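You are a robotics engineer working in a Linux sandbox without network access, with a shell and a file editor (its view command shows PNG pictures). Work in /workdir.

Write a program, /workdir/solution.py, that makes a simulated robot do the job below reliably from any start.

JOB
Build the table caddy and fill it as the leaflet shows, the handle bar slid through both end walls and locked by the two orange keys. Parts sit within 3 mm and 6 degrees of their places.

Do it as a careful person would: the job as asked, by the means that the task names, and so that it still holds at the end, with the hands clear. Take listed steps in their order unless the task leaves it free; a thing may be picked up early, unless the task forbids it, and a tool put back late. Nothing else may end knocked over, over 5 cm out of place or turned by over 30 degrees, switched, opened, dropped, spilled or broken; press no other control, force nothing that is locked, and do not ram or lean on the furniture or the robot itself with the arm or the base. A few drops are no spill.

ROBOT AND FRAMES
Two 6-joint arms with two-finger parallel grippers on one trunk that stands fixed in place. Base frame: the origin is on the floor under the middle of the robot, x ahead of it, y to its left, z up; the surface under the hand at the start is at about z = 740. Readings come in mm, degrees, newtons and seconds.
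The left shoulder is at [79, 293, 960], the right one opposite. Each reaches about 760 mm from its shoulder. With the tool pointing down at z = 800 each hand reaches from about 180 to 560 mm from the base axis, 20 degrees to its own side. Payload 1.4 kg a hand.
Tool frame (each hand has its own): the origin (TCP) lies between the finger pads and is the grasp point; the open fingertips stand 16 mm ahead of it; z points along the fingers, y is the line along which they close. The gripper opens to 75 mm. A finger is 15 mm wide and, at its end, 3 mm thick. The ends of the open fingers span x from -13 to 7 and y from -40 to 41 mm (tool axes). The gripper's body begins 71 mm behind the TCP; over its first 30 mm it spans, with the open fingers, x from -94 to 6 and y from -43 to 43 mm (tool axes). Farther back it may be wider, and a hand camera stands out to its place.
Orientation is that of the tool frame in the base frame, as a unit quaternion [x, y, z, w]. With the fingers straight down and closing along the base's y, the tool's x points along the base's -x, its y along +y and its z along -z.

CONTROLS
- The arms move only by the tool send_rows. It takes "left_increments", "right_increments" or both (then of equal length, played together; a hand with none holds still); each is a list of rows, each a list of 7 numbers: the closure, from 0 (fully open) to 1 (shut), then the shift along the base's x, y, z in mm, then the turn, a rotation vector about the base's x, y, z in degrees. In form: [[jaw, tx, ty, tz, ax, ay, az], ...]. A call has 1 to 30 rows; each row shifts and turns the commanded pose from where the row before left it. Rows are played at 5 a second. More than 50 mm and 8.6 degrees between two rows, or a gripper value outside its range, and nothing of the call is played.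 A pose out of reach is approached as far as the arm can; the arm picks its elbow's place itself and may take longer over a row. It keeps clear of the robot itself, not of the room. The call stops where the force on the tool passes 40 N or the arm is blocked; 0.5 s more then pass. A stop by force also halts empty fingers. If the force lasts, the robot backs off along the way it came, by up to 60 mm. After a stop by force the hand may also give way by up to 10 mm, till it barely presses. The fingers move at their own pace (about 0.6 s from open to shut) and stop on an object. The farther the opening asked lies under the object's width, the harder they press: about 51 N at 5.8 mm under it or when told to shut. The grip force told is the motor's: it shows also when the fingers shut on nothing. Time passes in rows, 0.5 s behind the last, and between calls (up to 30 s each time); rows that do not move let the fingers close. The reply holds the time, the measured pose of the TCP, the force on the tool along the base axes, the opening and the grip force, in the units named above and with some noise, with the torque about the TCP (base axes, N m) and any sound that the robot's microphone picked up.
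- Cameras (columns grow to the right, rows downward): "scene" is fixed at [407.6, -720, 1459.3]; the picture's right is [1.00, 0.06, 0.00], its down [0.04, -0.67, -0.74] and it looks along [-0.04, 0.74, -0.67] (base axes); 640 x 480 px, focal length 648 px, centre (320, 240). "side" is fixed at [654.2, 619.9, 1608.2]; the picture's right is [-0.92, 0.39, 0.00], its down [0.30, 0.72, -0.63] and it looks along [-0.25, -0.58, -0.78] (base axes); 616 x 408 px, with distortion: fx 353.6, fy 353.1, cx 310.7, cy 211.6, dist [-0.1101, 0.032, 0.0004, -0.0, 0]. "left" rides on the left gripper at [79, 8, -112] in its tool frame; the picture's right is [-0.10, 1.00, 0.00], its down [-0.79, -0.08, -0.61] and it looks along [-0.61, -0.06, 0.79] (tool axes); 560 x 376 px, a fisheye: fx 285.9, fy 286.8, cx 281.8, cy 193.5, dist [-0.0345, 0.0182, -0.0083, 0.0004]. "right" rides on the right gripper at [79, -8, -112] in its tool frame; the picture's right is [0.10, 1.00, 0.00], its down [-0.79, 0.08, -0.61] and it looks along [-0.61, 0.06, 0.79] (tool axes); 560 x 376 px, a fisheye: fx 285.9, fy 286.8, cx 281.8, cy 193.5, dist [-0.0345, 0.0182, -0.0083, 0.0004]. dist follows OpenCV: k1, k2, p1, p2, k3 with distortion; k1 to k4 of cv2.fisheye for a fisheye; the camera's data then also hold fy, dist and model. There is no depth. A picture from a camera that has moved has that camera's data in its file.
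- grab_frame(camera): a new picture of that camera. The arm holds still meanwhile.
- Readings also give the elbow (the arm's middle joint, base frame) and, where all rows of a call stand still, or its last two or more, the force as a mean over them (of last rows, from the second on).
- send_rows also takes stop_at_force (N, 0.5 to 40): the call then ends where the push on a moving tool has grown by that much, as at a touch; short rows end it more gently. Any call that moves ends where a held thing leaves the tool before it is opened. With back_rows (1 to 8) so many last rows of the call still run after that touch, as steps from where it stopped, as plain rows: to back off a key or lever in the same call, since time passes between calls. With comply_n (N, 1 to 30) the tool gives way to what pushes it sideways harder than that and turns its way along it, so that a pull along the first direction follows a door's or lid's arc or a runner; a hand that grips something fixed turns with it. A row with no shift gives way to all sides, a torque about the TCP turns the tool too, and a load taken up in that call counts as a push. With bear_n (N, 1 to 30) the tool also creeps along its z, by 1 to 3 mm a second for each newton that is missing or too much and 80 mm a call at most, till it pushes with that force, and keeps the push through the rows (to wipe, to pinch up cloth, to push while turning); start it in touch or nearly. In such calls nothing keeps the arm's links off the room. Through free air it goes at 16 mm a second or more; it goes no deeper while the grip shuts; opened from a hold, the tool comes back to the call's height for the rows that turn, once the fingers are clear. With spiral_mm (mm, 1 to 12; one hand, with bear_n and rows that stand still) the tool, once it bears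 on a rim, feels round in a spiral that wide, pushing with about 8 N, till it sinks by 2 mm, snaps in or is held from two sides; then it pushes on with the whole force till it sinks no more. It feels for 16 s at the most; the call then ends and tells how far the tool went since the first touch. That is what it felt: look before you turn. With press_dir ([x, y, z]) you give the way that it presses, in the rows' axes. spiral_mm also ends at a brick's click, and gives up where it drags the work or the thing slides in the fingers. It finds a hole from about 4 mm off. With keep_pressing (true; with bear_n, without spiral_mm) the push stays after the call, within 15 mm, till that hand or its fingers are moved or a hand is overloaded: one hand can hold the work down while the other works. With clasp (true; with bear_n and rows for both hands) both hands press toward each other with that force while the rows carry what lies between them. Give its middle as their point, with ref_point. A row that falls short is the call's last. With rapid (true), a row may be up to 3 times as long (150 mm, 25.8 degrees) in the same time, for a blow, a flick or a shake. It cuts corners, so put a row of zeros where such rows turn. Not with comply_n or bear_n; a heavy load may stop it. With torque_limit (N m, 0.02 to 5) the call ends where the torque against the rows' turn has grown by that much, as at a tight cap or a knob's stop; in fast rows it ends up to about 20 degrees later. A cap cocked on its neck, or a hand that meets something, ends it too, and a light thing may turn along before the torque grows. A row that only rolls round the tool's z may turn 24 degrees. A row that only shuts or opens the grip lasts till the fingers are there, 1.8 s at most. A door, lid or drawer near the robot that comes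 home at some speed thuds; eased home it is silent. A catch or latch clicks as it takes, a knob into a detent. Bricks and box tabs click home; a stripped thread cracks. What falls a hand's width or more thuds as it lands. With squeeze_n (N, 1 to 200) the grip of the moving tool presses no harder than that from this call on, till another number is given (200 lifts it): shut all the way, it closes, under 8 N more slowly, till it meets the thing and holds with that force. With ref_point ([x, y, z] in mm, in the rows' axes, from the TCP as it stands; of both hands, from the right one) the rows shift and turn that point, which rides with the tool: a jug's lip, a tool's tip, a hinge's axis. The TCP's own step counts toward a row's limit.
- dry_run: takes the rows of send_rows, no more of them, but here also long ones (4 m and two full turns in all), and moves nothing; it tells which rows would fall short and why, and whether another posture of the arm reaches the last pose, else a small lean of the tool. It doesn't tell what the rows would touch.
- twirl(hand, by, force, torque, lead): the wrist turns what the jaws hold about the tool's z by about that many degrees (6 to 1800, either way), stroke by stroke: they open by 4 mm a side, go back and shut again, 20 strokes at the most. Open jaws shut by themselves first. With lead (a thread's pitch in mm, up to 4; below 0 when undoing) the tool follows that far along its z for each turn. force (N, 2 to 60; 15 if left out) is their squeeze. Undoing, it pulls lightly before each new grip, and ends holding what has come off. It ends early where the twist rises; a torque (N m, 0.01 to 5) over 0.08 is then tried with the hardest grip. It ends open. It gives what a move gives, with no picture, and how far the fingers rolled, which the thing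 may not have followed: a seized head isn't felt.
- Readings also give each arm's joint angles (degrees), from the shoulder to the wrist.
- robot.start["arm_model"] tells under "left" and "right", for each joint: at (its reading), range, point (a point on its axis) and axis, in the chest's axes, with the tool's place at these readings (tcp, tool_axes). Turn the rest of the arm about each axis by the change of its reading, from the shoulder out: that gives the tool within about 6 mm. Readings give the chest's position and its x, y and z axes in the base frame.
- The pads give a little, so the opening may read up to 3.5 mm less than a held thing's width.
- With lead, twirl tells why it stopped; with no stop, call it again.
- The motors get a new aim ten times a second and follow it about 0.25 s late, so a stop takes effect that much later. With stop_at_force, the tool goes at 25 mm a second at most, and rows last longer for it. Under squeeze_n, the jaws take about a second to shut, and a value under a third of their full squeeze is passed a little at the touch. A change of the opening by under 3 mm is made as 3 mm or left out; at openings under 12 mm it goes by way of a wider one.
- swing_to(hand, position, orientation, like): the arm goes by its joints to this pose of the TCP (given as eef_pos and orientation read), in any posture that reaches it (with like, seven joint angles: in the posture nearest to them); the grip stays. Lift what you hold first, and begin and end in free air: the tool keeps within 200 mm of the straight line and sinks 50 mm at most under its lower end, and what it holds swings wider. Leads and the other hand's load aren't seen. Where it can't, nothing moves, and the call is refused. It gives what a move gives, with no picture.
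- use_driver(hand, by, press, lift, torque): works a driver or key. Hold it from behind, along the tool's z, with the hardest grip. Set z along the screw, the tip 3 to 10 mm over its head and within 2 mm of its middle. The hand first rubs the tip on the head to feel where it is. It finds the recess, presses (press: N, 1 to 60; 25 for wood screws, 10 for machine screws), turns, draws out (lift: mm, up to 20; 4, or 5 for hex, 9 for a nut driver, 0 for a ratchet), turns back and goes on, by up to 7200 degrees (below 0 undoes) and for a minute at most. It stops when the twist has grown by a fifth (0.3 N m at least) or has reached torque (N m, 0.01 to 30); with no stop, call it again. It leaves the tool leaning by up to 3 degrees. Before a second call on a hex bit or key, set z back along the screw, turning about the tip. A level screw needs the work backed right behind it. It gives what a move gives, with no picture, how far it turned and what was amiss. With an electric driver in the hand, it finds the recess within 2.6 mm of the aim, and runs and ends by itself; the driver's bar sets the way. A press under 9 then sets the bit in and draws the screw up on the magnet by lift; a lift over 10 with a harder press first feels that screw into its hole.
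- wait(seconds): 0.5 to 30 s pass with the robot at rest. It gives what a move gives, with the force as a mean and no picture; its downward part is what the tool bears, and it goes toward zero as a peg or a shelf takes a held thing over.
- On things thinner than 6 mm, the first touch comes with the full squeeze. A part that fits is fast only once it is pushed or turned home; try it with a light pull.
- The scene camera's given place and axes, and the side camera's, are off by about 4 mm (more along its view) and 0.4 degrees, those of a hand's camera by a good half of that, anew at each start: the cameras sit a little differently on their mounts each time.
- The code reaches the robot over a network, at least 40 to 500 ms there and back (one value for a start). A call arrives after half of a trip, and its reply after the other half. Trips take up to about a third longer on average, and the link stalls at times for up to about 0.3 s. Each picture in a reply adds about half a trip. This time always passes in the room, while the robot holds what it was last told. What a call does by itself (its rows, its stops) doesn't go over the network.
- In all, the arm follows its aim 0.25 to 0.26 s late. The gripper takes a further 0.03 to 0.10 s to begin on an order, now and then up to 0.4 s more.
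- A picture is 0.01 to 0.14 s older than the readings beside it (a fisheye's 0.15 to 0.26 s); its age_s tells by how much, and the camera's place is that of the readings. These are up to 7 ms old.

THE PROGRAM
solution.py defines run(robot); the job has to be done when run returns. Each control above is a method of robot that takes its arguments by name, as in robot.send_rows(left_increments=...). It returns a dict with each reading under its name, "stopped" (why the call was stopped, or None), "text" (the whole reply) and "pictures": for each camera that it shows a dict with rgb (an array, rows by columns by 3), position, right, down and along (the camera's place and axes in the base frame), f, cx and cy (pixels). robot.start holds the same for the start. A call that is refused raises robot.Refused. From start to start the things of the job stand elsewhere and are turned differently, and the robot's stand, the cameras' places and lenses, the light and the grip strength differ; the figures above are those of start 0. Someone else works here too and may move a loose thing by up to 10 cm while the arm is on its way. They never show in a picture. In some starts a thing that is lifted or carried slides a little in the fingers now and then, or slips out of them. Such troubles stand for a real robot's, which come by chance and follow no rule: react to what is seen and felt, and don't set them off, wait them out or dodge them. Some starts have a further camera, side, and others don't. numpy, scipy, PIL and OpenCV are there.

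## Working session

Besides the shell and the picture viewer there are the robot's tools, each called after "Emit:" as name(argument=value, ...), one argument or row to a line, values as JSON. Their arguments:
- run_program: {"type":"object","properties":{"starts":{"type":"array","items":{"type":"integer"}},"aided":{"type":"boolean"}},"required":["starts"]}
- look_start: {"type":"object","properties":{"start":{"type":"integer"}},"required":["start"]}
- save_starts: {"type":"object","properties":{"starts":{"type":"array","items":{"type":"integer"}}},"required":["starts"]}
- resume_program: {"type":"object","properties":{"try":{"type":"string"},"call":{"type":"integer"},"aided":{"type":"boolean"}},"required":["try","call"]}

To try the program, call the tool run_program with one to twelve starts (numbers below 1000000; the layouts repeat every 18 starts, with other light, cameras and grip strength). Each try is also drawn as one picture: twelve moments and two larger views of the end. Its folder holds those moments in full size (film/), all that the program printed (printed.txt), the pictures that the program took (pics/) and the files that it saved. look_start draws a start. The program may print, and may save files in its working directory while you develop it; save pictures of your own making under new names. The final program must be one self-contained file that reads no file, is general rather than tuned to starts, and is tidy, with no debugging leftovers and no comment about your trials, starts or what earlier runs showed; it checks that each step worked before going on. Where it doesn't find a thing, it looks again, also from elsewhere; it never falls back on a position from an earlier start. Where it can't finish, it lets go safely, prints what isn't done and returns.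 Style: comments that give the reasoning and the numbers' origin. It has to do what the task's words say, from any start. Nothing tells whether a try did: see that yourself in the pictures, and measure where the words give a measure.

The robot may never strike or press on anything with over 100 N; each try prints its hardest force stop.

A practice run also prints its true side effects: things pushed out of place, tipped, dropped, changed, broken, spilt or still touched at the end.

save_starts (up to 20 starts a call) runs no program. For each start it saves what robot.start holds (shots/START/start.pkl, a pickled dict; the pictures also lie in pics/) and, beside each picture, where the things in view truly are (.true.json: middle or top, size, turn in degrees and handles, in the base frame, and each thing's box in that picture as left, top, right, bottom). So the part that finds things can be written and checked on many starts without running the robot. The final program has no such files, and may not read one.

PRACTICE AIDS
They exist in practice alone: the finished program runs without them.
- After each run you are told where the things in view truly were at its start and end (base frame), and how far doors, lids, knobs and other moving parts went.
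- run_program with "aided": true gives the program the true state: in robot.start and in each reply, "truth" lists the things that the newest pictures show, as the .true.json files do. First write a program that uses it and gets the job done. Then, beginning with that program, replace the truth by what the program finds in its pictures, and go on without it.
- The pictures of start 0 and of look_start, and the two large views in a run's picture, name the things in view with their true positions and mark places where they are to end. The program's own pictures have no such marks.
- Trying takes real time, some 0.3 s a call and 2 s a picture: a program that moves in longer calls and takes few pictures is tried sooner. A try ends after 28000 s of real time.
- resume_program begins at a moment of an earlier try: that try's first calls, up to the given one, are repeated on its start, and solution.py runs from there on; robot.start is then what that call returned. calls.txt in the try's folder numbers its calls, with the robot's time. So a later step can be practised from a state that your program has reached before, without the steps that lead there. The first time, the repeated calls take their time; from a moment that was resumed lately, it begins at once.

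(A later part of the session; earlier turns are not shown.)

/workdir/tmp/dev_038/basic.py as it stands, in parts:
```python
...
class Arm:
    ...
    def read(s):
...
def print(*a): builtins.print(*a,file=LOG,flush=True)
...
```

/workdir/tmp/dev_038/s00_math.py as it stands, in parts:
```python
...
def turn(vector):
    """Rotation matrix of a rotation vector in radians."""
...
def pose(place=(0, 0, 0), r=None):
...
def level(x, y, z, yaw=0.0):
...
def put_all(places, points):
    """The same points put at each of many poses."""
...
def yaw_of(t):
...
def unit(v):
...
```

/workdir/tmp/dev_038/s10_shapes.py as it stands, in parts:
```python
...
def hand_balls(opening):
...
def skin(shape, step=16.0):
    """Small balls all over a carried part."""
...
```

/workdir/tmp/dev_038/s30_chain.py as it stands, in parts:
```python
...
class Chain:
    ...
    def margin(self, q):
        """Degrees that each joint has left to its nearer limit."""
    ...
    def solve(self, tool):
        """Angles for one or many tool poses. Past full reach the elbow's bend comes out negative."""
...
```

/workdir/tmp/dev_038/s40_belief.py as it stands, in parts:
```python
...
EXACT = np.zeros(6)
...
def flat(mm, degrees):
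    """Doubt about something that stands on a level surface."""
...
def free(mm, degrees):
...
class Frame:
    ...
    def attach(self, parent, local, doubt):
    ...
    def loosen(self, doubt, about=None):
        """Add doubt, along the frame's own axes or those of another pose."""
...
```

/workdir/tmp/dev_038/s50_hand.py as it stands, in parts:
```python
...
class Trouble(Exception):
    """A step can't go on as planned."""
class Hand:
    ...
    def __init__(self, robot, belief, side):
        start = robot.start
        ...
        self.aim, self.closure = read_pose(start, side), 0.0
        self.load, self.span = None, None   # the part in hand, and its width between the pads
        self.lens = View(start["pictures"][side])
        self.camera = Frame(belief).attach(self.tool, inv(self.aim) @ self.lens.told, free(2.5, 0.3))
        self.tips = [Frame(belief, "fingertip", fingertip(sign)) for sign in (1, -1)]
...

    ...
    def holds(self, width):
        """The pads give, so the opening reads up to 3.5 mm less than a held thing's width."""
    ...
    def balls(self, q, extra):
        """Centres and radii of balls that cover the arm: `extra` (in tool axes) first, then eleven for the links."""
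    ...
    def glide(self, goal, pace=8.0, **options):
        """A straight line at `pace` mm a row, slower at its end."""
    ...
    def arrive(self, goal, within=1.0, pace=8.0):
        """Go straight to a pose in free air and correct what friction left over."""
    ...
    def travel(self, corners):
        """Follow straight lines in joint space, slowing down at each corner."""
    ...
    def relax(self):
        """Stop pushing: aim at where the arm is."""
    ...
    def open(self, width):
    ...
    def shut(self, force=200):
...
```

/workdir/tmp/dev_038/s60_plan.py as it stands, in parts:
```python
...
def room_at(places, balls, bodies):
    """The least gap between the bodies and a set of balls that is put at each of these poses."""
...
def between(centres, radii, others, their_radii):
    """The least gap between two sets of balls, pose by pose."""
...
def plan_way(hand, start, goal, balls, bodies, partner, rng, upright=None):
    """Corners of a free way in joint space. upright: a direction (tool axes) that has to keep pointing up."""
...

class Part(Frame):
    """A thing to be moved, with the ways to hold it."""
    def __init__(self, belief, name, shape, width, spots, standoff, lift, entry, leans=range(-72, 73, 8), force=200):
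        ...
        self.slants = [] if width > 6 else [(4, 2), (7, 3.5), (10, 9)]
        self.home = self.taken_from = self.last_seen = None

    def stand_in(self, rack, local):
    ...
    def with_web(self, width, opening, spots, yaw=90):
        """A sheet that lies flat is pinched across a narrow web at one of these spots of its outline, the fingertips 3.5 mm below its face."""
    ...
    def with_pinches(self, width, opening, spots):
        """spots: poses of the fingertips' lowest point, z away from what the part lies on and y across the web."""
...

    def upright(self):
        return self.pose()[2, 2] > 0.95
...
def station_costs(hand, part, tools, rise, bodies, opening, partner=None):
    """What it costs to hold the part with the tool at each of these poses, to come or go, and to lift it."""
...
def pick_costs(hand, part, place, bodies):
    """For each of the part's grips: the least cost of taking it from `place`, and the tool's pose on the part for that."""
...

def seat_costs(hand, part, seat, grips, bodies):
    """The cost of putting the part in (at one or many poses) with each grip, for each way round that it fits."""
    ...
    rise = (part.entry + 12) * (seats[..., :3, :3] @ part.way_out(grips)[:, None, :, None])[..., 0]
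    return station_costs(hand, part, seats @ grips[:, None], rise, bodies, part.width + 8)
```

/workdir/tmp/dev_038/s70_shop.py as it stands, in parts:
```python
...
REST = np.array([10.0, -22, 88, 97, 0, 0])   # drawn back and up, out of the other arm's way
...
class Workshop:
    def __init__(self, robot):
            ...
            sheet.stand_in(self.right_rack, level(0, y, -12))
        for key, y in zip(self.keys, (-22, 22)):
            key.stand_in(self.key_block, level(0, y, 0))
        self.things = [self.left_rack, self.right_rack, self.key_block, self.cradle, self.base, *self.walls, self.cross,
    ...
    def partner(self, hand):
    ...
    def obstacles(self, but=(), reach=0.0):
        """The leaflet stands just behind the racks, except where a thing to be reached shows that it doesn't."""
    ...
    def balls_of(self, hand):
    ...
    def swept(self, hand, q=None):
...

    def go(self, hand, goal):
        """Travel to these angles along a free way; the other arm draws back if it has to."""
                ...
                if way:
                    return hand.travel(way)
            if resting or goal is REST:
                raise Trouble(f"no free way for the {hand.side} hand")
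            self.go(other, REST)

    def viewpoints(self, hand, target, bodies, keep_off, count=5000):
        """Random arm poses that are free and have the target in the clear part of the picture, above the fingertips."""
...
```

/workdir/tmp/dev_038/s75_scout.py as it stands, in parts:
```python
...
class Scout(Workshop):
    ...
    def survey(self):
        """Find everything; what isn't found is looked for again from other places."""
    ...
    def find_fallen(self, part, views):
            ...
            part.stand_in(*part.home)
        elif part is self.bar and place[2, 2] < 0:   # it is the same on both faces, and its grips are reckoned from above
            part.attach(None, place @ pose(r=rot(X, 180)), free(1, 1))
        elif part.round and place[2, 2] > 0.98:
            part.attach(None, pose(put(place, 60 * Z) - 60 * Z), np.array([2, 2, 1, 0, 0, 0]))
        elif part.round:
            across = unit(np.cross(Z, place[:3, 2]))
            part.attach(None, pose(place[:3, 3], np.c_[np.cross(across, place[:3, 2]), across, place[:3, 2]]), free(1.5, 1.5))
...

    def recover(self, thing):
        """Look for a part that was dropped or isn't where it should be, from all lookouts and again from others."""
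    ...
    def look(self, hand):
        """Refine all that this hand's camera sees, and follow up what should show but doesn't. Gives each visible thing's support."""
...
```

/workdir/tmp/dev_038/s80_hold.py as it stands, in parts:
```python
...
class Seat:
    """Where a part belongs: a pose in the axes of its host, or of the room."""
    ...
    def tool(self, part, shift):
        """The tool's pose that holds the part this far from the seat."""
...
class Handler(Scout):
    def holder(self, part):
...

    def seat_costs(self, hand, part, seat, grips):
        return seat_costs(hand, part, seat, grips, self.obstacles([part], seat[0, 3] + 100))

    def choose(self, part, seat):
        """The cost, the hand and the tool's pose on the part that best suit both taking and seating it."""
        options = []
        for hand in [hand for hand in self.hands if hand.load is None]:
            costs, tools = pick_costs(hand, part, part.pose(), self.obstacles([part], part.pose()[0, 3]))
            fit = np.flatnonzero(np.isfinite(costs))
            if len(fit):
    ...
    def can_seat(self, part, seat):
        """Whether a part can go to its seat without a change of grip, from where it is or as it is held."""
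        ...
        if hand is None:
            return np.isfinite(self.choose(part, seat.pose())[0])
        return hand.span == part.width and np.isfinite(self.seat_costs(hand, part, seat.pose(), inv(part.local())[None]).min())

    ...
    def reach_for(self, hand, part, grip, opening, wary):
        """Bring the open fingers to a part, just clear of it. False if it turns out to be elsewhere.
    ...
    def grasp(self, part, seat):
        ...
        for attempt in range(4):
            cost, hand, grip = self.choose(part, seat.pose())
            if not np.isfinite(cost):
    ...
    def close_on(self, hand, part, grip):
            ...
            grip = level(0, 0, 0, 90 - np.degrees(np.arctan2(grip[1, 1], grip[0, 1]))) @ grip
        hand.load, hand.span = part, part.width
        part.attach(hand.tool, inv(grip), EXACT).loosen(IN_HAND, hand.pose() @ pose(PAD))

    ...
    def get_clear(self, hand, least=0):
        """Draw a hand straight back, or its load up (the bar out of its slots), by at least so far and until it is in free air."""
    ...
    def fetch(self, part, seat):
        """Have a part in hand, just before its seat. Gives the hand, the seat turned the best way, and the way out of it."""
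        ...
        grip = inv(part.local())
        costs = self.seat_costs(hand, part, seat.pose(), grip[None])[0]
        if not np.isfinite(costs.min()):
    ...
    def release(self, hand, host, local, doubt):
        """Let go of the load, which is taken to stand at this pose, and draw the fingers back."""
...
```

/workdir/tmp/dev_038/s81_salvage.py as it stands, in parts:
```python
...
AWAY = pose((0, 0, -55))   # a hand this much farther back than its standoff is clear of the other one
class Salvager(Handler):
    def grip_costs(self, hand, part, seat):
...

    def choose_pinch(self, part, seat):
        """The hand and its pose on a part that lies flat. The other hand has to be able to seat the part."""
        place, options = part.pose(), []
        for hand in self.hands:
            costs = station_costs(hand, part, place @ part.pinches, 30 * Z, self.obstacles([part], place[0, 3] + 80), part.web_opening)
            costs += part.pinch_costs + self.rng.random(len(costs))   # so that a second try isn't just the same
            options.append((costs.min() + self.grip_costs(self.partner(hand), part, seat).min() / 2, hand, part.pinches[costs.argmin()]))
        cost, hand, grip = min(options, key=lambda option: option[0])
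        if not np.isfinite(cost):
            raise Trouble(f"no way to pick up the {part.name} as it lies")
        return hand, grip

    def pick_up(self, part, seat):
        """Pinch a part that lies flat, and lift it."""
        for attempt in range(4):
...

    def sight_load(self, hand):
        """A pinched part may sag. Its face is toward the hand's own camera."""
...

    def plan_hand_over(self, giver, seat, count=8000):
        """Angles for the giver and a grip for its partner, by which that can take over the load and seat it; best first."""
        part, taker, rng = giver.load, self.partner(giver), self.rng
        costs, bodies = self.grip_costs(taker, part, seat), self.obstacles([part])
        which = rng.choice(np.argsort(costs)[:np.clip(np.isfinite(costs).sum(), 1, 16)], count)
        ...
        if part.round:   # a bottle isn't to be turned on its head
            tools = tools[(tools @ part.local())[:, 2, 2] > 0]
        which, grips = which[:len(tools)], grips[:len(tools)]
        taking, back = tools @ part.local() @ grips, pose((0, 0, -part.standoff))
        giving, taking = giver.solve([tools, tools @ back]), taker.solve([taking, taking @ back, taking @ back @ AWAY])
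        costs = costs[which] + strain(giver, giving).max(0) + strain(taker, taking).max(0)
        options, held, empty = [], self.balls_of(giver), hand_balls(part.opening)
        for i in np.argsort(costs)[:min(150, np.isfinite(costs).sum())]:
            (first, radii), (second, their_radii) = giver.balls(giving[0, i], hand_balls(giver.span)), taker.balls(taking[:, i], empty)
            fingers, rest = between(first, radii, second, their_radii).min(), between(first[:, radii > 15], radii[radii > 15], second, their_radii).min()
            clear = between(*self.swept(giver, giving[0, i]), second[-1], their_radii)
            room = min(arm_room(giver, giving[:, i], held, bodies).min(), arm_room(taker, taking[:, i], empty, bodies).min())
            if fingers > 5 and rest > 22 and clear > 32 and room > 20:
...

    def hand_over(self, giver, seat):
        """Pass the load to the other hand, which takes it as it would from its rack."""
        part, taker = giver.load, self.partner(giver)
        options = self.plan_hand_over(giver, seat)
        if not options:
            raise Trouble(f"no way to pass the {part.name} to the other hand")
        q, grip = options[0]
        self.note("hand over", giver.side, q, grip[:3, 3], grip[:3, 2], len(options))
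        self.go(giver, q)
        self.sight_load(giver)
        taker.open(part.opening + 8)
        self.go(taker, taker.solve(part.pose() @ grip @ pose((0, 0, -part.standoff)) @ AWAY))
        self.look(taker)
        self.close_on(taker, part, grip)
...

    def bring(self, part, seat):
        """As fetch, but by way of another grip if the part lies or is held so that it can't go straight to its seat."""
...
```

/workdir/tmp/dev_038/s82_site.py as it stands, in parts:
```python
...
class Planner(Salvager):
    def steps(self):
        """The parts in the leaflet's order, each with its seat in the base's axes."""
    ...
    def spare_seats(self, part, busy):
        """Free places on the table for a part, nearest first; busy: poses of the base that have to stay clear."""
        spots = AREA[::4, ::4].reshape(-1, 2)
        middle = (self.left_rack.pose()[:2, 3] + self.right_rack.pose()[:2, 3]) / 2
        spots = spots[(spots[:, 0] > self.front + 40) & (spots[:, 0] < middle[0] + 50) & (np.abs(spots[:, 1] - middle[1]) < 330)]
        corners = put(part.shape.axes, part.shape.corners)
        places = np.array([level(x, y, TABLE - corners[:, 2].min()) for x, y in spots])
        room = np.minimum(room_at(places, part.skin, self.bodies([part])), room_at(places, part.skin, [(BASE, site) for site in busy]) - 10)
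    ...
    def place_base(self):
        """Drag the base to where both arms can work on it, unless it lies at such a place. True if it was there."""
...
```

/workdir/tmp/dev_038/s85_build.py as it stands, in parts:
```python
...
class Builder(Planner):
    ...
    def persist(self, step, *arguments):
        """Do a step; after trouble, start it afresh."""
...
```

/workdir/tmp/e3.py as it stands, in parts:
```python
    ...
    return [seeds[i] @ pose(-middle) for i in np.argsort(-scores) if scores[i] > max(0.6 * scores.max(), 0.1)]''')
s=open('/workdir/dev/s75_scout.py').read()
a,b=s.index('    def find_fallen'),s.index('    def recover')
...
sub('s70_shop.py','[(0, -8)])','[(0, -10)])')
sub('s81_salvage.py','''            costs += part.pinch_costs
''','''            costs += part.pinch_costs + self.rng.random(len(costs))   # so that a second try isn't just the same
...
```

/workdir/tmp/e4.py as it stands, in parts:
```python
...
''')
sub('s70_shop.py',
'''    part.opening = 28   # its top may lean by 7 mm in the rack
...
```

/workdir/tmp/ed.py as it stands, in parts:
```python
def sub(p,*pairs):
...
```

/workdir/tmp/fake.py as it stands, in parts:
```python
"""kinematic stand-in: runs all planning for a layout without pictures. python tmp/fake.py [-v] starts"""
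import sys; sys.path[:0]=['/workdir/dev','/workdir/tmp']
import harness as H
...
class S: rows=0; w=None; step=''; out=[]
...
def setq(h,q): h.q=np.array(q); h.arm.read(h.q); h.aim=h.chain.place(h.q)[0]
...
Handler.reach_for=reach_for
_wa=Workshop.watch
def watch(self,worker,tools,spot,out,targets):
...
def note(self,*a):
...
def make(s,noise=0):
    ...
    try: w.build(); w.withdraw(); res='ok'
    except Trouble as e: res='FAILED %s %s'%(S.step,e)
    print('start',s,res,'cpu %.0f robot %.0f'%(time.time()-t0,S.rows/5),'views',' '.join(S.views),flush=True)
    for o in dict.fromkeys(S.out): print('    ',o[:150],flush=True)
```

```bash
cd /workdir && cat > tmp/e1.py <<'E'
import sys; sys.path.insert(0,'/workdir/tmp')
from ed import sub
s=open('/workdir/dev/s70_shop.py').read()
old=s[s.index('    def go(self, hand, goal):'):s.index('    def viewpoints(')]
sub('s70_shop.py',old,'''    def travel(self, hand, goal):
        """Travel to these angles if there is a free way as the other arm stands. True if there was."""
        other, load = self.partner(hand), hand.load
        if np.abs(other.q - REST).max() > 3 and between(*self.swept(hand, goal), *self.swept(other)) < 25:
            return False
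        reach = hand.arm.place(np.array([hand.q, goal]))[0][:, 0, 3].max()
        upright = load.local()[:3, 2] if load is not None and load.round and load.upright() else None
        way = plan_way(hand, hand.q, goal, self.balls_of(hand), self.obstacles([load], reach), self.swept(other), self.rng, upright)
        if way:
            hand.travel(way)
        return bool(way)

    def go(self, hand, goal):
        """Travel to these angles. The other arm draws back if it has to, and if this one hems it in, this one draws back first."""
        other = self.partner(hand)
        if hand.chain.margin(goal).min() < 0.5:
            raise Trouble(f"the {hand.side} hand can't reach")
        if self.travel(hand, goal):
            return
        if not self.travel(other, REST) and self.travel(hand, REST):
            self.travel(other, REST)
        if not self.travel(hand, goal):
            raise Trouble(f"no free way for the {hand.side} hand")

''',
'''                return hand.travel(way)
        self.go(hand, REST)
''','''                return hand.travel(way)
        if not self.travel(hand, REST):
            raise Trouble(f"the {hand.side} hand can't get out of the way")
''')
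s=open('/workdir/dev/s81_salvage.py').read()
old=s[s.index('    def choose_pinch('):s.index('    def pick_up(')]
sub('s81_salvage.py',old,'''    def choose_pinch(self, part, seat):
        """The hand and its pose on a part that lies flat, such that the other hand can take the part over and seat it."""
        place, options = part.pose(), []
        for hand in self.hands:
            costs = station_costs(hand, part, place @ part.pinches, 30 * Z, self.obstacles([part], place[0, 3] + 80), part.web_opening)
            costs += part.pinch_costs + self.grip_costs(self.partner(hand), part, seat).min() / 2
            costs += self.rng.random(len(costs))   # so that a second try isn't just the same
            options += [(cost, hand, grip) for cost, grip in zip(costs, part.pinches) if np.isfinite(cost)]
        for _, hand, grip in sorted(options, key=lambda option: option[0])[:24]:
            if len(self.plan_hand_over(hand, part, grip, part.web, seat)) > 2:
                return hand, grip
        raise Trouble(f"no way to pick up the {part.name} as it lies")

''',
'''    def plan_hand_over(self, giver, seat, count=8000):
        """Angles for the giver and a grip for its partner, by which that can take over the load and seat it; best first."""
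        part, taker, rng = giver.load, self.partner(giver), self.rng
''','''    def plan_hand_over(self, giver, part, pinch, span, seat, count=12000):
        """Angles for the giver and a grip for its partner, by which that can take over the part and seat it; best first."""
        taker, rng = self.partner(giver), self.rng
''',
'tools[(tools @ part.local())[:, 2, 2] > 0]','tools[(tools @ inv(pinch))[:, 2, 2] > 0]',
'taking, back = tools @ part.local() @ grips,','taking, back = tools @ inv(pinch) @ grips,',
'options, held, empty = [], self.balls_of(giver), hand_balls(part.opening)','options, held, empty = [], part.balls(pinch, span), hand_balls(part.opening)',
'hand_balls(giver.span)), taker.balls','hand_balls(span)), taker.balls',
'''            clear = between(*self.swept(giver, giving[0, i]), second[-1], their_radii)
''','''            clear = between(*giver.balls(giving[0, i], held), second[-1], their_radii)[0]
''',
'options = self.plan_hand_over(giver, seat)','options = self.plan_hand_over(giver, part, inv(part.local()), giver.span, seat, 30000)',
'''        self.go(taker, taker.solve(part.pose() @ grip @ pose((0, 0, -part.standoff)) @ AWAY))
''','''        if not self.travel(taker, taker.solve(part.pose() @ grip @ pose((0, 0, -part.standoff)) @ AWAY)):
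            raise Trouble(f"the {taker.side} hand can't get to the {part.name}")
''')
sub('s75_scout.py','''        elif part is self.bar and place[2, 2] < 0:   # it is the same on both faces, and its grips are reckoned from above
            part.attach(None, place @ pose(r=rot(X, 180)), free(1, 1))
        elif part.round and place[2, 2] > 0.98:
''','''        elif not part.round:
            self.settle_sheet(part)
        elif place[2, 2] > 0.98:
''',
'''        elif part.round:
            across''','''        else:
            across''',
'''    def recover(self, thing):''','''    def settle_sheet(self, part):
        """The tilt of a narrow part is hard to see from afar. If it may lie flat on the table, it is taken to."""
        place, shape = part.pose(), part.shape
        if part is self.bar and place[2, 2] < 0:   # it is the same on both faces, and its grips are reckoned from above
            place = place @ pose(r=rot(X, 180))
            part.attach(None, place, free(1, 1))
        normal, middle = (place @ shape.axes)[:3, 2], put(shape.axes, shape.box.mean(0))
        r, centre = turn(np.sign(normal[2]) * np.cross(normal, Z)) @ place[:3, :3], np.r_[put(place, middle)[:2], TABLE + 3]
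        lying = pose(centre - r @ middle, r)
        if np.abs(put(lying @ shape.axes, shape.corners) - put(place @ shape.axes, shape.corners)).max() < 4.5:
            part.attach(None, lying, EXACT).loosen(np.array([1.5, 1.5, 0.7, 0.3, 0.3, 1.5]), pose(centre))

    def recover(self, thing):''')
E
python tmp/e1.py && cat > tmp/fk3.py <<'E'
"""fallen parts in the kinematic stand-in, statistics: python tmp/fk3.py layout seed reps steps..."""
import sys; sys.path[:0]=['/workdir/dev','/workdir/tmp']
from fake import *
s,seed,reps=map(int,sys.argv[1:4])
f='/workdir/tmp/fk_%d.pk'%s
if os.path.exists(f):
    w=make(s); w.survey(); P=pickle.load(open(f,'rb'))
    for t,p in zip([w.base]+w.bottles,P): t.attach(None,p,flat(1,0))
else:
    w=make(s); w.survey()
    while not w.place_base(): pass
    pickle.dump([t.pose() for t in [w.base]+w.bottles],open(f,'wb'))
rng=np.random.default_rng(seed+100*s)
_ho=Salvager.hand_over
def ho(self,*a): S.ho+=1; return _ho(self,*a)
Salvager.hand_over=ho
for k,(part,local) in enumerate(w.steps()):
    if str(k) in sys.argv[4:]:
      home=part.pose()
      for rep in range(reps):
        for h in w.hands: h.load=None; setq(h,REST)
        for t in range(2000):
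            at=home[:2,3]+rng.random()**1.5*0.8*(w.base.pose()[:2,3]-home[:2,3])+rng.normal(0,35+t/10,2)
            lying=pose(r=rot(Y,90)) if part.round else inv(part.shape.axes)
            place=level(*at,0,rng.uniform(0,360))@lying@pose(-put(part.shape.axes,part.shape.box.mean(0)))
            place[2,3]+=TABLE-put(place@part.shape.axes,part.shape.corners)[:,2].min()
            if room_at(place,part.skin,w.obstacles([part]))[0]>0.5 and at[0]>w.front+20: break
        part.attach(None,place,free(1,1)); S.out=[]; t0=time.time(); S.rows=0; S.ho=0
        room=room_at(place,part.skin,w.obstacles([part]))[0]
        try: w.persist(w.fit,part,local); res='ok'
        except Trouble as e: res='FAILED %s'%e
        print(s,k,part.name,np.round(at),round(yaw_of(place@part.shape.axes)),'room %.0f'%room,'base',np.round(w.base.pose()[:2,3]),res,'handovers',S.ho,'cpu %.0f robot %.0f'%(time.time()-t0,S.rows/5),flush=True)
        for o in dict.fromkeys(S.out): print('    ',o[:150],flush=True)
    for h in w.hands: h.load=None
    if part in w.keys: part.attach(w.bar,level(np.sign(local[0,3])*KEY_X,0,3,90),SEATED)
    else: part.attach(w.base,local,SEATED)
E
export OMP_NUM_THREADS=1; (for s in 0 3 6 9 13; do timeout 500 python tmp/fk3.py $s 1 2 10 11 12; done > tmp/fk3a.txt 2>&1 &) ; for s in 1 4 7 10 12; do timeout 500 python tmp/fk3.py $s 1 2 10 11 12; done > tmp/fk3b.txt 2>&1 ; cat tmp/fk3a.txt tmp/fk3b.txt
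```

```text
0 10 handle bar [294. -81.] 75 room 2 base [450.  62.] ok handovers 0 cpu 6 robot 90
0 10 handle bar [320. -47.] 10 room 16 base [450.  62.] FAILED no way to pick up the handle bar as it lies handovers 0 cpu 77 robot 29
      TROUBLE no way to pick up the handle bar as it lies
0 11 key [394. -36.] -169 room 14 base [450.  62.] FAILED no way to pick up the key as it lies handovers 0 cpu 1 robot 29
      TROUBLE no way to pick up the key as it lies
0 11 key [ 378. -179.] 56 room 9 base [450.  62.] ok handovers 1 cpu 2 robot 78
0 12 key [ 380. -209.] -17 room 11 base [450.  62.] FAILED no way to pass the key to the other hand handovers 7 cpu 6 robot 35
      TROUBLE no way to pass the key to the other hand
0 12 key [ 472. -308.] -142 room 25 base [450.  62.] FAILED no way to pick up the key as it lies handovers 0 cpu 0 robot 29
      TROUBLE no way to pick up the key as it lies
3 10 handle bar [ 392. -147.] 98 room 7 base [375.  92.] ok handovers 0 cpu 4 robot 86
3 10 handle bar [431.  -2.] -161 room 5 base [375.  92.] ok handovers 0 cpu 6 robot 93
3 11 key [ 474. -193.] -19 room 4 base [375.  92.] FAILED no way to pass the key to the other hand handovers 7 cpu 9 robot 32
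      TROUBLE no way to pass the key to the other hand
3 11 key [ 430. -179.] -27 room 21 base [375.  92.] ok handovers 1 cpu 2 robot 72
3 12 key [ 456. -157.] 176 room 8 base [375.  92.] FAILED no way to pass the key to the other hand handovers 7 cpu 6 robot 32
      TROUBLE no way to pass the key to the other hand
3 12 key [ 459. -165.] -179 room 14 base [375.  92.] FAILED no way to pass the key to the other hand handovers 7 cpu 6 robot 32
      TROUBLE no way to pass the key to the other hand
6 10 handle bar [ 280. -239.] 135 room 11 base [325. -52.] ok handovers 0 cpu 6 robot 93
6 10 handle bar [ 423. -271.] 88 room 10 base [325. -52.] ok handovers 0 cpu 5 robot 93
6 11 key [ 366. -419.] -3 room 11 base [325. -52.] ok handovers 1 cpu 2 robot 75
6 11 key [ 360. -412.] -39 room 10 base [325. -52.] ok handovers 1 cpu 2 robot 78
6 12 key [ 417. -306.] 141 room 22 base [325. -52.] ok handovers 1 cpu 5 robot 82
6 12 key [ 431. -289.] -127 room 4 base [325. -52.] FAILED no way to pass the key to the other hand handovers 7 cpu 6 robot 31
      TROUBLE no way to pass the key to the other hand
9 10 handle bar [387.  12.] 13 room 3 base [325. 110.] ok handovers 0 cpu 5 robot 89
9 10 handle bar [326.   3.] -5 room 12 base [325. 110.] FAILED no way to pick up the handle bar as it lies handovers 0 cpu 65 robot 29
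      TROUBLE no way to pick up the handle bar as it lies
9 11 key [ 477. -303.] -140 room 13 base [325. 110.] FAILED no way to pass the key to the other hand handovers 7 cpu 6 robot 32
      TROUBLE no way to pass the key to the other hand
9 11 key [ 412. -173.] 69 room 22 base [325. 110.] ok handovers 1 cpu 2 robot 74
9 12 key [400. -15.] 32 room 3 base [325. 110.] ok handovers 1 cpu 5 robot 85
1 10 handle bar [ 309. -225.] -108 room 13 base [343.  20.] ok handovers 0 cpu 5 robot 92
1 10 handle bar [ 311. -217.] 137 room 12 base [343.  20.] ok handovers 0 cpu 5 robot 87
1 11 key [ 400. -289.] -142 room 9 base [343.  20.] FAILED no way to pass the key to the other hand handovers 7 cpu 7 robot 31
      TROUBLE no way to pass the key to the other hand
1 11 key [ 382. -279.] 135 room 26 base [343.  20.] ok handovers 1 cpu 2 robot 74
1 12 key [ 440. -304.] 85 room 6 base [343.  20.] FAILED no way to pick up the key as it lies handovers 0 cpu 1 robot 29
      TROUBLE no way to pick up the key as it lies
1 12 key [ 393. -275.] -110 room 28 base [343.  20.] FAILED no way to pass the key to the other hand handovers 7 cpu 6 robot 31
      TROUBLE no way to pass the key to the other hand
4 10 handle bar [ 269. -177.] 97 room 15 base [280.   2.] ok handovers 0 cpu 6 robot 88
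4 10 handle bar [ 229. -167.] -101 room 5 base [280.   2.] ok handovers 0 cpu 6 robot 92
4 11 key [293. -99.] 87 room 14 base [280.   2.] ok handovers 1 cpu 3 robot 73
4 11 key [ 407. -385.] 106 room 4 base [280.   2.] FAILED no way to pick up the key as it lies handovers 0 cpu 0 robot 29
      TROUBLE no way to pick up the key as it lies
4 12 key [ 322. -251.] -103 room 8 base [280.   2.] ok handovers 1 cpu 7 robot 88
4 12 key [ 396. -289.] 44 room 3 base [280.   2.] FAILED no way to pick up the key as it lies handovers 0 cpu 1 robot 29
      TROUBLE no way to pick up the key as it lies
7 10 handle bar [285. -13.] 18 room 4 base [280.  92.] ok handovers 0 cpu 6 robot 91
7 10 handle bar [ 260. -141.] 125 room 28 base [280.  92.] ok handovers 0 cpu 5 robot 92
7 11 key [ 273. -146.] -76 room 12 base [280.  92.] ok handovers 1 cpu 4 robot 81
7 11 key [ 332. -190.] 65 room 17 base [280.  92.] ok handovers 1 cpu 2 robot 72
7 12 key [ 345. -180.] 175 room 16 base [280.  92.] ok handovers 1 cpu 5 robot 87
7 12 key [ 325. -215.] -60 room 4 base [280.  92.] FAILED no way to pass the key to the other hand handovers 7 cpu 6 robot 31
      TROUBLE no way to pass the key to the other hand
10 10 handle bar [272.  -1.] 171 room 4 base [297. 120.] FAILED no way to pick up the handle bar as it lies handovers 0 cpu 50 robot 29
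      TROUBLE no way to pick up the handle bar as it lies
10 10 handle bar [374. -54.] -96 room 12 base [297. 120.] ok handovers 0 cpu 6 robot 93
10 11 key [331.  12.] -163 room 13 base [297. 120.] FAILED no way to pick up the key as it lies handovers 0 cpu 61 robot 29
      TROUBLE no way to pick up the key as it lies
10 11 key [ 336. -204.] 153 room 1 base [297. 120.] ok handovers 1 cpu 2 robot 74
10 12 key [ 475. -222.] 123 room 16 base [297. 120.] ok handovers 1 cpu 5 robot 86
10 12 key [ 322. -197.] -122 room 7 base [297. 120.] FAILED no way to pass the key to the other hand handovers 7 cpu 6 robot 31
      TROUBLE no way to pass the key to the other hand
12 10 handle bar [412. -23.] 99 room 1 base [325. 146.] ok handovers 0 cpu 5 robot 91
12 10 handle bar [308. -12.] -121 room 3 base [325. 146.] ok handovers 0 cpu 7 robot 93
12 11 key [ 429. -154.] -86 room 5 base [325. 146.] FAILED no way to pick up the key as it lies handovers 0 cpu 1 robot 29
      TROUBLE no way to pick up the key as it lies
12 11 key [ 379. -123.] -154 room 16 base [325. 146.] ok handovers 1 cpu 2 robot 77
12 12 key [ 416. -111.] -9 room 15 base [325. 146.] FAILED no way to pass the key to the other hand handovers 7 cpu 6 robot 32
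      TROUBLE no way to pass the key to the other hand
12 12 key [ 335. -114.] -21 room 13 base [325. 146.] ok handovers 1 cpu 5 robot 84
```

```bash
cd /workdir && grep -n "web\|pinch" dev/s*.py tmp/fake.py | cut -c1-170; sed -n '/slipped out/,/CHECKPOINT.*sauce/p' runs/032_start17/log.txt | grep -v " look " | cut -c1-170 | head -30; sed -n 1,103p dev/s00_math.py | grep -n "^def \|^class " 
```

```text
dev/s60_plan.py:156:    def with_web(self, width, opening, spots, yaw=90):
dev/s60_plan.py:157:        """A sheet that lies flat is pinched across a narrow web at one of these spots of its outline, the fingertips 3.5 mm below its face."""
dev/s60_plan.py:159:        return self.with_pinches(width, opening, spots)
dev/s60_plan.py:161:    def with_pinches(self, width, opening, spots):
dev/s60_plan.py:162:        """spots: poses of the fingertips' lowest point, z away from what the part lies on and y across the web."""
dev/s60_plan.py:166:        self.web, self.web_opening = width, opening
dev/s60_plan.py:167:        self.pinches, self.pinch_costs = np.array([spot @ tool for spot in spots for tool in tools]), np.tile((leans / 20) ** 2, 2 * len(spots))
dev/s70_shop.py:13:    """The web between a sheet's end and its outer notch is 10.8 mm wide; opened to 15 mm, a finger is in the notch's middle."""
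dev/s70_shop.py:14:    return part.with_web(10.8, 15, [(65.5, height)])
dev/s70_shop.py:33:    return part.with_pinches(42, 62, [spin @ pose((-8, 0, 28), rot(Y, 90)) for spin in part.turns])
dev/s70_shop.py:49:        # The base is pinched between its edge and an outer slot, in which one fingertip then stands 3.5 mm deep or more.
dev/s70_shop.py:57:        self.bar = Part(belief, "handle bar", BAR, 16, BAR_SPOTS, 30, 25, 148).with_web(16, 28, [(0, 0), (40, 0), (75, 0)], 0)
dev/s70_shop.py:58:        self.keys = [Part(belief, "key", KEY, 6, [(0, 0, 20, 0)], 28, 26, 27).with_web(7, 19, [(0, -10)]) for _ in range(2)]
dev/s80_hold.py:175:        """Lower the fingertips on both sides of a flat part's web. A finger has little room in a slot, so this may take some tries."""
dev/s80_hold.py:184:            self.note("pinch", gap(grip, inv(part.pose()) @ hand.pose()))
dev/s81_salvage.py:12:    def choose_pinch(self, part, seat):
dev/s81_salvage.py:16:            costs = station_costs(hand, part, place @ part.pinches, 30 * Z, self.obstacles([part], place[0, 3] + 80), part.web_opening)
dev/s81_salvage.py:17:            costs += part.pinch_costs + self.grip_costs(self.partner(hand), part, seat).min() / 2
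dev/s81_salvage.py:19:            options += [(cost, hand, grip) for cost, grip in zip(costs, part.pinches) if np.isfinite(cost)]
dev/s81_salvage.py:21:            if len(self.plan_hand_over(hand, part, grip, part.web, seat)) > 2:
dev/s81_salvage.py:28:            hand, grip = self.choose_pinch(part, seat)
dev/s81_salvage.py:29:            if self.reach_for(hand, part, grip, part.web_opening, attempt == 0):
dev/s81_salvage.py:40:        if not hand.holds(part.web):
dev/s81_salvage.py:42:        hand.load, hand.span = part, part.web
dev/s81_salvage.py:48:        """A pinched part may sag. Its face is toward the hand's own camera."""
dev/s81_salvage.py:54:    def plan_hand_over(self, giver, part, pinch, span, seat, count=12000):
dev/s81_salvage.py:64:            tools = tools[(tools @ inv(pinch))[:, 2, 2] > 0]
dev/s81_salvage.py:66:        taking, back = tools @ inv(pinch) @ grips, pose((0, 0, -part.standoff))
dev/s81_salvage.py:69:        options, held, empty = [], part.balls(pinch, span), hand_balls(part.opening)
dev/s82_site.py:166:        held = shifted(grip, (held[:3, 3] - grip[:3, 3]) * (1, 0, 1) - 1.6 * np.sign(grip[1, 3]) * Y)   # the fingers draw the web between them
tmp/fake.py:30:    S.target=part; S.width=part.web if sys._getframe(1).f_code.co_name=='pick_up' else None; return _rf(self,hand,part,grip,*a)
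[247 455s] TROUBLE the sauce bottle slipped out of the fingers
[271 496s] CHECKPOINT 271 views
[271 496s] TRUTH sauce bottle [434 267 761] y86.0 t90;
[271 496s]    guess sauce bottle [381.94 267.55 763.82] -97 0.67
[271 496s]    guess sauce bottle [467.26 262.78 762.59] -92 0.41
[271 496s]    guess sauce bottle [382.28 268.19 759.86] -174 0.66
[271 496s]    guess sauce bottle [381.57 264.14 764.44] 87 0.67
[271 496s]    guess sauce bottle [380.51 267.05 763.12] -95 0.68
[271 496s]    guess sauce bottle [465.65 262.89 759.88] 137 0.41
[271 496s]    guess sauce bottle [465.58 257.97 767.68] 87 0.41
[271 496s]    guess sauce bottle [463.34 258.69 770.87] 12 0.42
[271 496s] FOUND sauce bottle belief [433.4 263.7 761.5] tilt 91 | truth [434.0, 267.0, 761.0] yaw 86.0 tilt 90
[271 496s] sauce bottle left [-7.24 -1.94 28.  ] [ 0.97  0.26 -0.  ]
[277 520s]    guess mustard bottle [(0.68, array([341.5, 409. ])), (0.32, array([345. , 447.5])), (0.12, array([338., 374.]))]
[279 526s]    shut 40.8
[282 530s] hand over left [-19.48  -6.47 105.    41.8   38.89  75.81] [ 4.39 -1.18 90.86] [-0.44  0.12 -0.89] 36
[298 562s]    shut 29.4 F [0.4, 1.8, 0.9]
[310 588s]    guess mustard bottle [(0.6, array([341.5, 409. ])), (0.33, array([362.5, 451. ])), (0.12, array([327.5, 374. ]))]
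[310 588s]    refit sauce bottle 0.37 0.35
[310 588s]    refit sauce bottle 0.37 0.35
[312 590s]    SLID [1.01 0.12 1.51 0.28 1.05 0.  ]
[316 596s] gate 48 [-0.48 -0.39 52.51  0.03  0.11 -0.03] [-1.99 -0.15 41.32 -0.08  0.21  0.04] F [3.1, 3.8, 0.8]
[323 604s]    guess mustard bottle [(0.59, array([341.5, 409. ])), (0.3, array([362.5, 454.5])), (0.14, array([327.5, 374. ]))]
[323 604s]    refit sauce bottle 0.29 0.33
[323 604s]    refit sauce bottle 0.29 0.31
[326 609s] down [ 0.34 -0.2   2.38  0.15 -0.11  0.02] F [0.2, 1.2, 0.8]
[332 617s] checked sauce bottle [1.29 1.5  0.   0.   0.   0.  ]
[332 617s] TRIM
[332 617s] sauce bottle left [ 0.    0.   91.95] [ 0.  0. -1.]
[341 637s]    shut 28.9
12:def turn(vector):
22:def rot(axis, degrees):
26:def rotvec(r):
35:def pose(place=(0, 0, 0), r=None):
43:def level(x, y, z, yaw=0.0):
47:def inv(t):
51:def put(t, points):
55:def put_all(places, points):
60:def shifted(t, by):
64:def yaw_of(t):
68:def wrap(degrees, period=360.0):
72:def unit(v):
76:def gap(a, b):
81:def blend(a, b, share):
86:def nudge(six):
91:def nudges(sixes):
97:def twists(t):
```

```bash
cd /workdir && cat > tmp/e2.py <<'E'
import sys; sys.path.insert(0,'/workdir/tmp')
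from ed import sub
s=open('/workdir/dev/s60_plan.py').read()
old=s[s.index('    def with_web('):s.index('    def upright(self)')]
sub('s60_plan.py',old,'''    def with_web(self, width, opening, spots, yaw=90, **options):
        """A sheet that lies flat is pinched across a narrow web at one of these spots of its outline, the fingertips 3.5 mm below its face."""
        spots = [self.shape.axes @ pose(r=rot(Y, face)) @ level(side * x, y, -0.5, yaw)
                 for face in (0, 180) for x, y in spots for side in ((1, -1) if x else (1,))]
        self.webs.append(Web(width, opening, spots, **options))
        return self

    def lying(self, place):
        """The pose nearest to this one in which the part lies flat on the table."""
        middle = put(self.shape.axes, self.shape.box.mean(0))
        normal = np.cross(place[:3, 2], unit(np.cross(Z, place[:3, 2]))) if self.round else (place @ self.shape.axes)[:3, 2]
        r = Rotation.align_vectors([np.copysign(1, normal[2]) * Z], [normal])[0].as_matrix() @ place[:3, :3]
        return pose(np.r_[put(place, middle)[:2], TABLE + (21 if self.round else 3)] - r @ middle, r)

''',
'''        self.home = self.taken_from = self.last_seen = None
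''','''        self.webs = []
        self.home = self.taken_from = self.last_seen = None
''',
'''class Part(Frame):''','''class Web:
    """A place across which a part that lies flat can be pinched. seats: it can be put in while held so."""

    def __init__(self, width, opening, spots, leans=range(-40, 41, 10), seats=False):
        """spots: poses of the fingertips' lowest point, z away from what the part lies on and y across the web."""
        self.width, self.opening, self.seats = width, opening, seats
        tools = [level(0, 0, 5.25 * abs(np.sin(np.radians(lean))), roll) @ pose(r=DOWN @ rot(Y, lean)) @ pose((0, 0, -15.5))
                 for roll in (0, 180) for lean in leans]
        self.grips = np.array([spot @ tool for spot in spots for tool in tools])
        self.costs = np.tile((np.array(leans) / max(leans) * 2) ** 2, 2 * len(spots))


class Part(Frame):''',
'''def seat_costs(hand, part, seat, grips, bodies):''','''def seat_costs(hand, part, seat, grips, bodies, span=None):''',
'''rise, bodies, part.width + 8)''','''rise, bodies, (span or part.width) + 8)''')
sub('s70_shop.py','''    return part.with_pinches(42, 62, [spin @ pose((-8, 0, 28), rot(Y, 90)) for spin in part.turns])
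''','''    part.webs = [Web(42, 62, [spin @ pose((-8, 0, 28), rot(Y, 90)) for spin in part.turns])]
    return part


def key(belief):
    """A fallen key is pinched across its head, by which it can then go in; if it is hemmed in, across its stem or from end to end."""
    part = Part(belief, "key", KEY, 6, [(0, 0, 20, 0)], 28, 26, 27)
    return part.with_web(20, 30, [(0, 19)], leans=range(-60, 61, 5), seats=True).with_web(7, 17, [(0, -10)]).with_web(47, 57, [(0, 6.5)], 0)
''',
'''[Part(belief, "key", KEY, 6, [(0, 0, 20, 0)], 28, 26, 27).with_web(7, 19, [(0, -10)]) for _ in range(2)]''','[key(belief), key(belief)]',
'''        for key, y in zip(self.keys, (-22, 22)):
            key.stand_in(''','''        for part, y in zip(self.keys, (-22, 22)):
            part.stand_in(''')
sub('s70_shop.py','def key(belief):','def orange_key(belief):','[key(belief), key(belief)]','[orange_key(belief), orange_key(belief)]')
sub('s50_hand.py','''        self.load, self.span = None, None   # the part in hand, and its width between the pads
''','''        self.load, self.span = None, None   # the part in hand, and its width between the pads
        self.makeshift = False              # whether it is held in a way that is no good for putting it in
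''')
s=open('/workdir/dev/s75_scout.py').read()
old=s[s.index('        normal, middle = (place @ shape.axes)'):s.index('    def recover(self')]
sub('s75_scout.py',old,'''        lying = part.lying(place)
        if np.abs(put(lying @ shape.axes, shape.corners) - put(place @ shape.axes, shape.corners)).max() < 4.5:
            part.attach(None, lying, EXACT).loosen(np.array([1.5, 1.5, 0.7, 0.3, 0.3, 1.5]), pose(lying[:3, 3]))

''')
sub('s80_hold.py','''    def seat_costs(self, hand, part, seat, grips):
        return seat_costs(hand, part, seat, grips, self.obstacles([part], seat[0, 3] + 100))

    def choose(self, part, seat):
        """The cost, the hand and the tool's pose on the part that best suit both taking and seating it."""
        options = []
        for hand in [hand for hand in self.hands if hand.load is None]:
            costs, tools = pick_costs(hand, part, part.pose(), self.obstacles([part], part.pose()[0, 3]))
''','''    def seat_costs(self, hand, part, seat, grips, span=None):
        return seat_costs(hand, part, seat, grips, self.obstacles([part], seat[0, 3] + 100), span)

    def choose(self, part, place, seat):
        """The cost, the hand and the tool's pose on the part that best suit both taking it from `place` and seating it."""
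        options = []
        for hand in [hand for hand in self.hands if hand.load in (None, part)]:
            costs, tools = pick_costs(hand, part, place, self.obstacles([part], place[0, 3]))
''',
'self.choose(part, seat.pose())[0])','self.choose(part, part.pose(), seat.pose())[0])',
'cost, hand, grip = self.choose(part, seat.pose())','cost, hand, grip = self.choose(part, part.pose(), seat.pose())',
'''return hand.span == part.width and np.isfinite(self.seat_costs(hand, part, seat.pose(), inv(part.local())[None]).min())''',
'''return not hand.makeshift and np.isfinite(self.seat_costs(hand, part, seat.pose(), inv(part.local())[None], hand.span).min())''',
'''hand.load, hand.span = part, part.width
''','''hand.load, hand.span, hand.makeshift = part, part.width, False
''',
'costs = self.seat_costs(hand, part, seat.pose(), grip[None])[0]','costs = self.seat_costs(hand, part, seat.pose(), grip[None], hand.span)[0]')
s=open('/workdir/dev/s81_salvage.py').read()
old=s[s.index('    def choose_pinch('):s.index('    def sight_load(')]
sub('s81_salvage.py',old,'''    def pinches(self, part, place):
        """The ways to pinch a part that lies at this place, as (cost, hand, web, grip), best first."""
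        options, bodies = [], self.obstacles([part], place[0, 3] + 80)
        for hand in self.hands:
            for web in part.webs:
                costs = station_costs(hand, part, place @ web.grips, 30 * Z, bodies, web.opening) + web.costs
                costs += self.rng.random(len(costs))   # so that a second try isn't just the same
                options += [(cost, hand, web, grip) for cost, grip in zip(costs, web.grips) if np.isfinite(cost)]
        return sorted(options, key=lambda option: option[0])

    def useful_pinch(self, part, place, seat):
        """The best of these by which the part gets to its seat, in the same hand or by way of the other. None if there is none."""
        options, taking = [], {hand: self.grip_costs(self.partner(hand), part, seat).min() / 2 for hand in self.hands}
        for cost, hand, web, grip in self.pinches(part, place):
            if web.seats:
                options.append((cost + self.seat_costs(hand, part, seat.pose(), grip[None], web.width).min(), hand, web, grip))
            elif part not in self.keys:   # a key is too small for two hands
                options.append((cost + taking[hand], hand, web, grip))
        for cost, hand, web, grip in sorted(options, key=lambda option: option[0])[:8]:
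            if np.isfinite(cost) and (web.seats or len(self.plan_hand_over(hand, part, grip, web.width, seat)) > 2):
                return cost, hand, web, grip
        return None

    def pick_up(self, part, seat):
        """Pinch a part that lies flat, and lift it."""
        for attempt in range(4):
            option = self.useful_pinch(part, part.pose(), seat) or next(iter(self.pinches(part, part.pose())), None)
            if option is None:
                raise Trouble(f"no way to pick up the {part.name} as it lies")
            _, hand, web, grip = option
            if self.reach_for(hand, part, grip, web.opening, attempt == 0):
                break
        else:
            raise Trouble(f"the {part.name} doesn't stay in one place")
        if part.round:
            hand.arrive(part.pose() @ grip, 1.5)
        else:
            self.straddle(hand, part, grip)
        part.taken_from = part.pose()
        hand.shut(part.force)
        self.note("   shut", hand.opening)
        if not hand.holds(web.width):
            raise Trouble(f"missed the {part.name}")
        hand.load, hand.span, hand.makeshift = part, web.width, not web.seats
        part.attach(hand.tool, inv(hand.pose()) @ part.pose(), EXACT)
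        self.get_clear(hand, 30)
        self.sight_load(hand)

''',
'''    def hand_over(self, giver, seat):
        """Pass the load to the other hand, which takes it as it would from its rack."""
        part, taker = giver.load, self.partner(giver)
        options = self.plan_hand_over(giver, part, inv(part.local()), giver.span, seat, 30000)
        if not options:
            raise Trouble(f"no way to pass the {part.name} to the other hand")
        q, grip = options[0]
        self.note("hand over", giver.side, q, grip[:3, 3], grip[:3, 2], len(options))
''','''    def hand_over(self, giver, q, grip):
        """Pass the load to the other hand, which takes it as it would from its rack."""
        part, taker = giver.load, self.partner(giver)
        self.note("hand over", giver.side, q, grip[:3, 3], grip[:3, 2])
''')
s=open('/workdir/dev/s81_salvage.py').read()
old=s[s.index('    def bring(self'):]
sub('s81_salvage.py',old,'''    def table_spots(self):
        """Points on the table within this kit's own stretch of it."""
        spots, middle = AREA[::4, ::4].reshape(-1, 2), (self.left_rack.pose()[:2, 3] + self.right_rack.pose()[:2, 3]) / 2
        return spots[(spots[:, 0] > self.front + 40) & (spots[:, 0] < middle[0] + 50) & (np.abs(spots[:, 1] - middle[1]) < 330)]

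    def better_place(self, hand, seat):
        """A free place to lay the load, turned so that it can be taken from there in a way that gets it to its seat."""
        part, spots = hand.load, self.table_spots()
        lying = part.lying(part.pose())
        lying[:2, 3] = 0
        places = np.array([level(*spot, 0, self.rng.uniform(0, 360)) for spot in self.rng.choice(spots, 3000)]) @ lying
        bodies = self.obstacles([part])
        room = np.minimum(room_at(places, part.skin, bodies), put_all(places, part.skin[:, :3])[..., 0].min(1) - self.front - 10)
        places = places[room > 18]
        costs = station_costs(hand, part, places @ inv(part.local()), 30 * Z, bodies, hand.span + 8) + self.rng.uniform(0, 3, len(places))
        options = []
        for place in places[np.argsort(costs)[:min(60, np.isfinite(costs).sum())]]:
            cost = self.choose(part, place, seat.pose())[0]
            if not np.isfinite(cost):
                cost, *_ = self.useful_pinch(part, place, seat) or [np.inf]
            options += [(cost, place)] * int(np.isfinite(cost))
            if len(options) > 5:
                break
        if not options:
            raise Trouble(f"no good place to lay the {part.name}")
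        return min(options, key=lambda option: option[0])[1]

    def lay_down(self, hand, place):
        part, spot = hand.load, Seat(None, place)
        up = place[2, :3]
        self.note("lay down", part.name, place[:3, 3])
        self.go(hand, hand.solve(spot.tool(part, 30 * up)))
        hand.glide(spot.tool(part, -2.5 * up), 3, pressed=True)
        hand.relax()
        self.release(hand, None, part.lying(part.pose()), EXACT)
        part.loosen(np.array([2, 2, 0.7, 0.3, 0.3, 2]), pose(place[:3, 3]))
        self.look(hand)

    def bring(self, part, seat):
        """As fetch, but by way of other grips if the part lies or is held so that it can't go straight to its seat."""
        for _ in range(6):
            hand = self.holder(part)
            if self.can_seat(part, seat):
                return self.fetch(part, seat)
            if hand is None:
                self.pick_up(part, seat)
                continue
            options = part not in self.keys and self.plan_hand_over(hand, part, inv(part.local()), hand.span, seat, 30000)
            if options:
                self.hand_over(hand, *options[0])
            else:
                self.lay_down(hand, self.better_place(hand, seat))
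        raise Trouble(f"can't get a good grip on the {part.name}")
''')
sub('s82_site.py','''        spots = AREA[::4, ::4].reshape(-1, 2)
        middle = (self.left_rack.pose()[:2, 3] + self.right_rack.pose()[:2, 3]) / 2
        spots = spots[(spots[:, 0] > self.front + 40) & (spots[:, 0] < middle[0] + 50) & (np.abs(spots[:, 1] - middle[1]) < 330)]
        corners = put(part.shape.axes, part.shape.corners)
''','''        spots, corners = self.table_spots(), put(part.shape.axes, part.shape.corners)
''')
E
python tmp/e2.py && python - <<'E'
s=open('/workdir/tmp/fake.py').read()
s=s.replace("S.width=part.web if sys._getframe(1).f_code.co_name=='pick_up' else None","S.width=sys._getframe(1).f_locals['web'].width if sys._getframe(1).f_code.co_name=='pick_up' else None")
s=s.replace("_wa=Workshop.watch","""_st=Handler.straddle
def straddle(self,hand,part,grip): _st(self,hand,part,grip); setq(hand,hand.solve(part.pose()@pose(-1.5*np.sign(part.shape.axes[:3,2]@-grip[:3,2])*part.shape.axes[:3,2])@grip))
Handler.straddle=straddle
_wa=Workshop.watch""")
open('/workdir/tmp/fake.py','w').write(s)
s=open('/workdir/tmp/fk3.py').read()
s=s.replace("Salvager.hand_over=ho","""Salvager.hand_over=ho
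_ld=Salvager.lay_down
def ld(self,*a): S.ho+=10; return _ld(self,*a)
Salvager.lay_down=ld""")
open('/workdir/tmp/fk3.py','w').write(s)
E
export OMP_NUM_THREADS=1; (for s in 0 3 6 9 13; do timeout 500 python tmp/fk3.py $s 1 2 10 11 12; done > tmp/fk3a.txt 2>&1 &) ; for s in 1 4 7 10 12; do timeout 500 python tmp/fk3.py $s 1 2 10 11 12; done > tmp/fk3b.txt 2>&1 ; cat tmp/fk3a.txt tmp/fk3b.txt | cut -c1-150
```

```text
Still running in the background as job /tmp/bash_jobs.1000/63a826061e65 (pid 9523).
```

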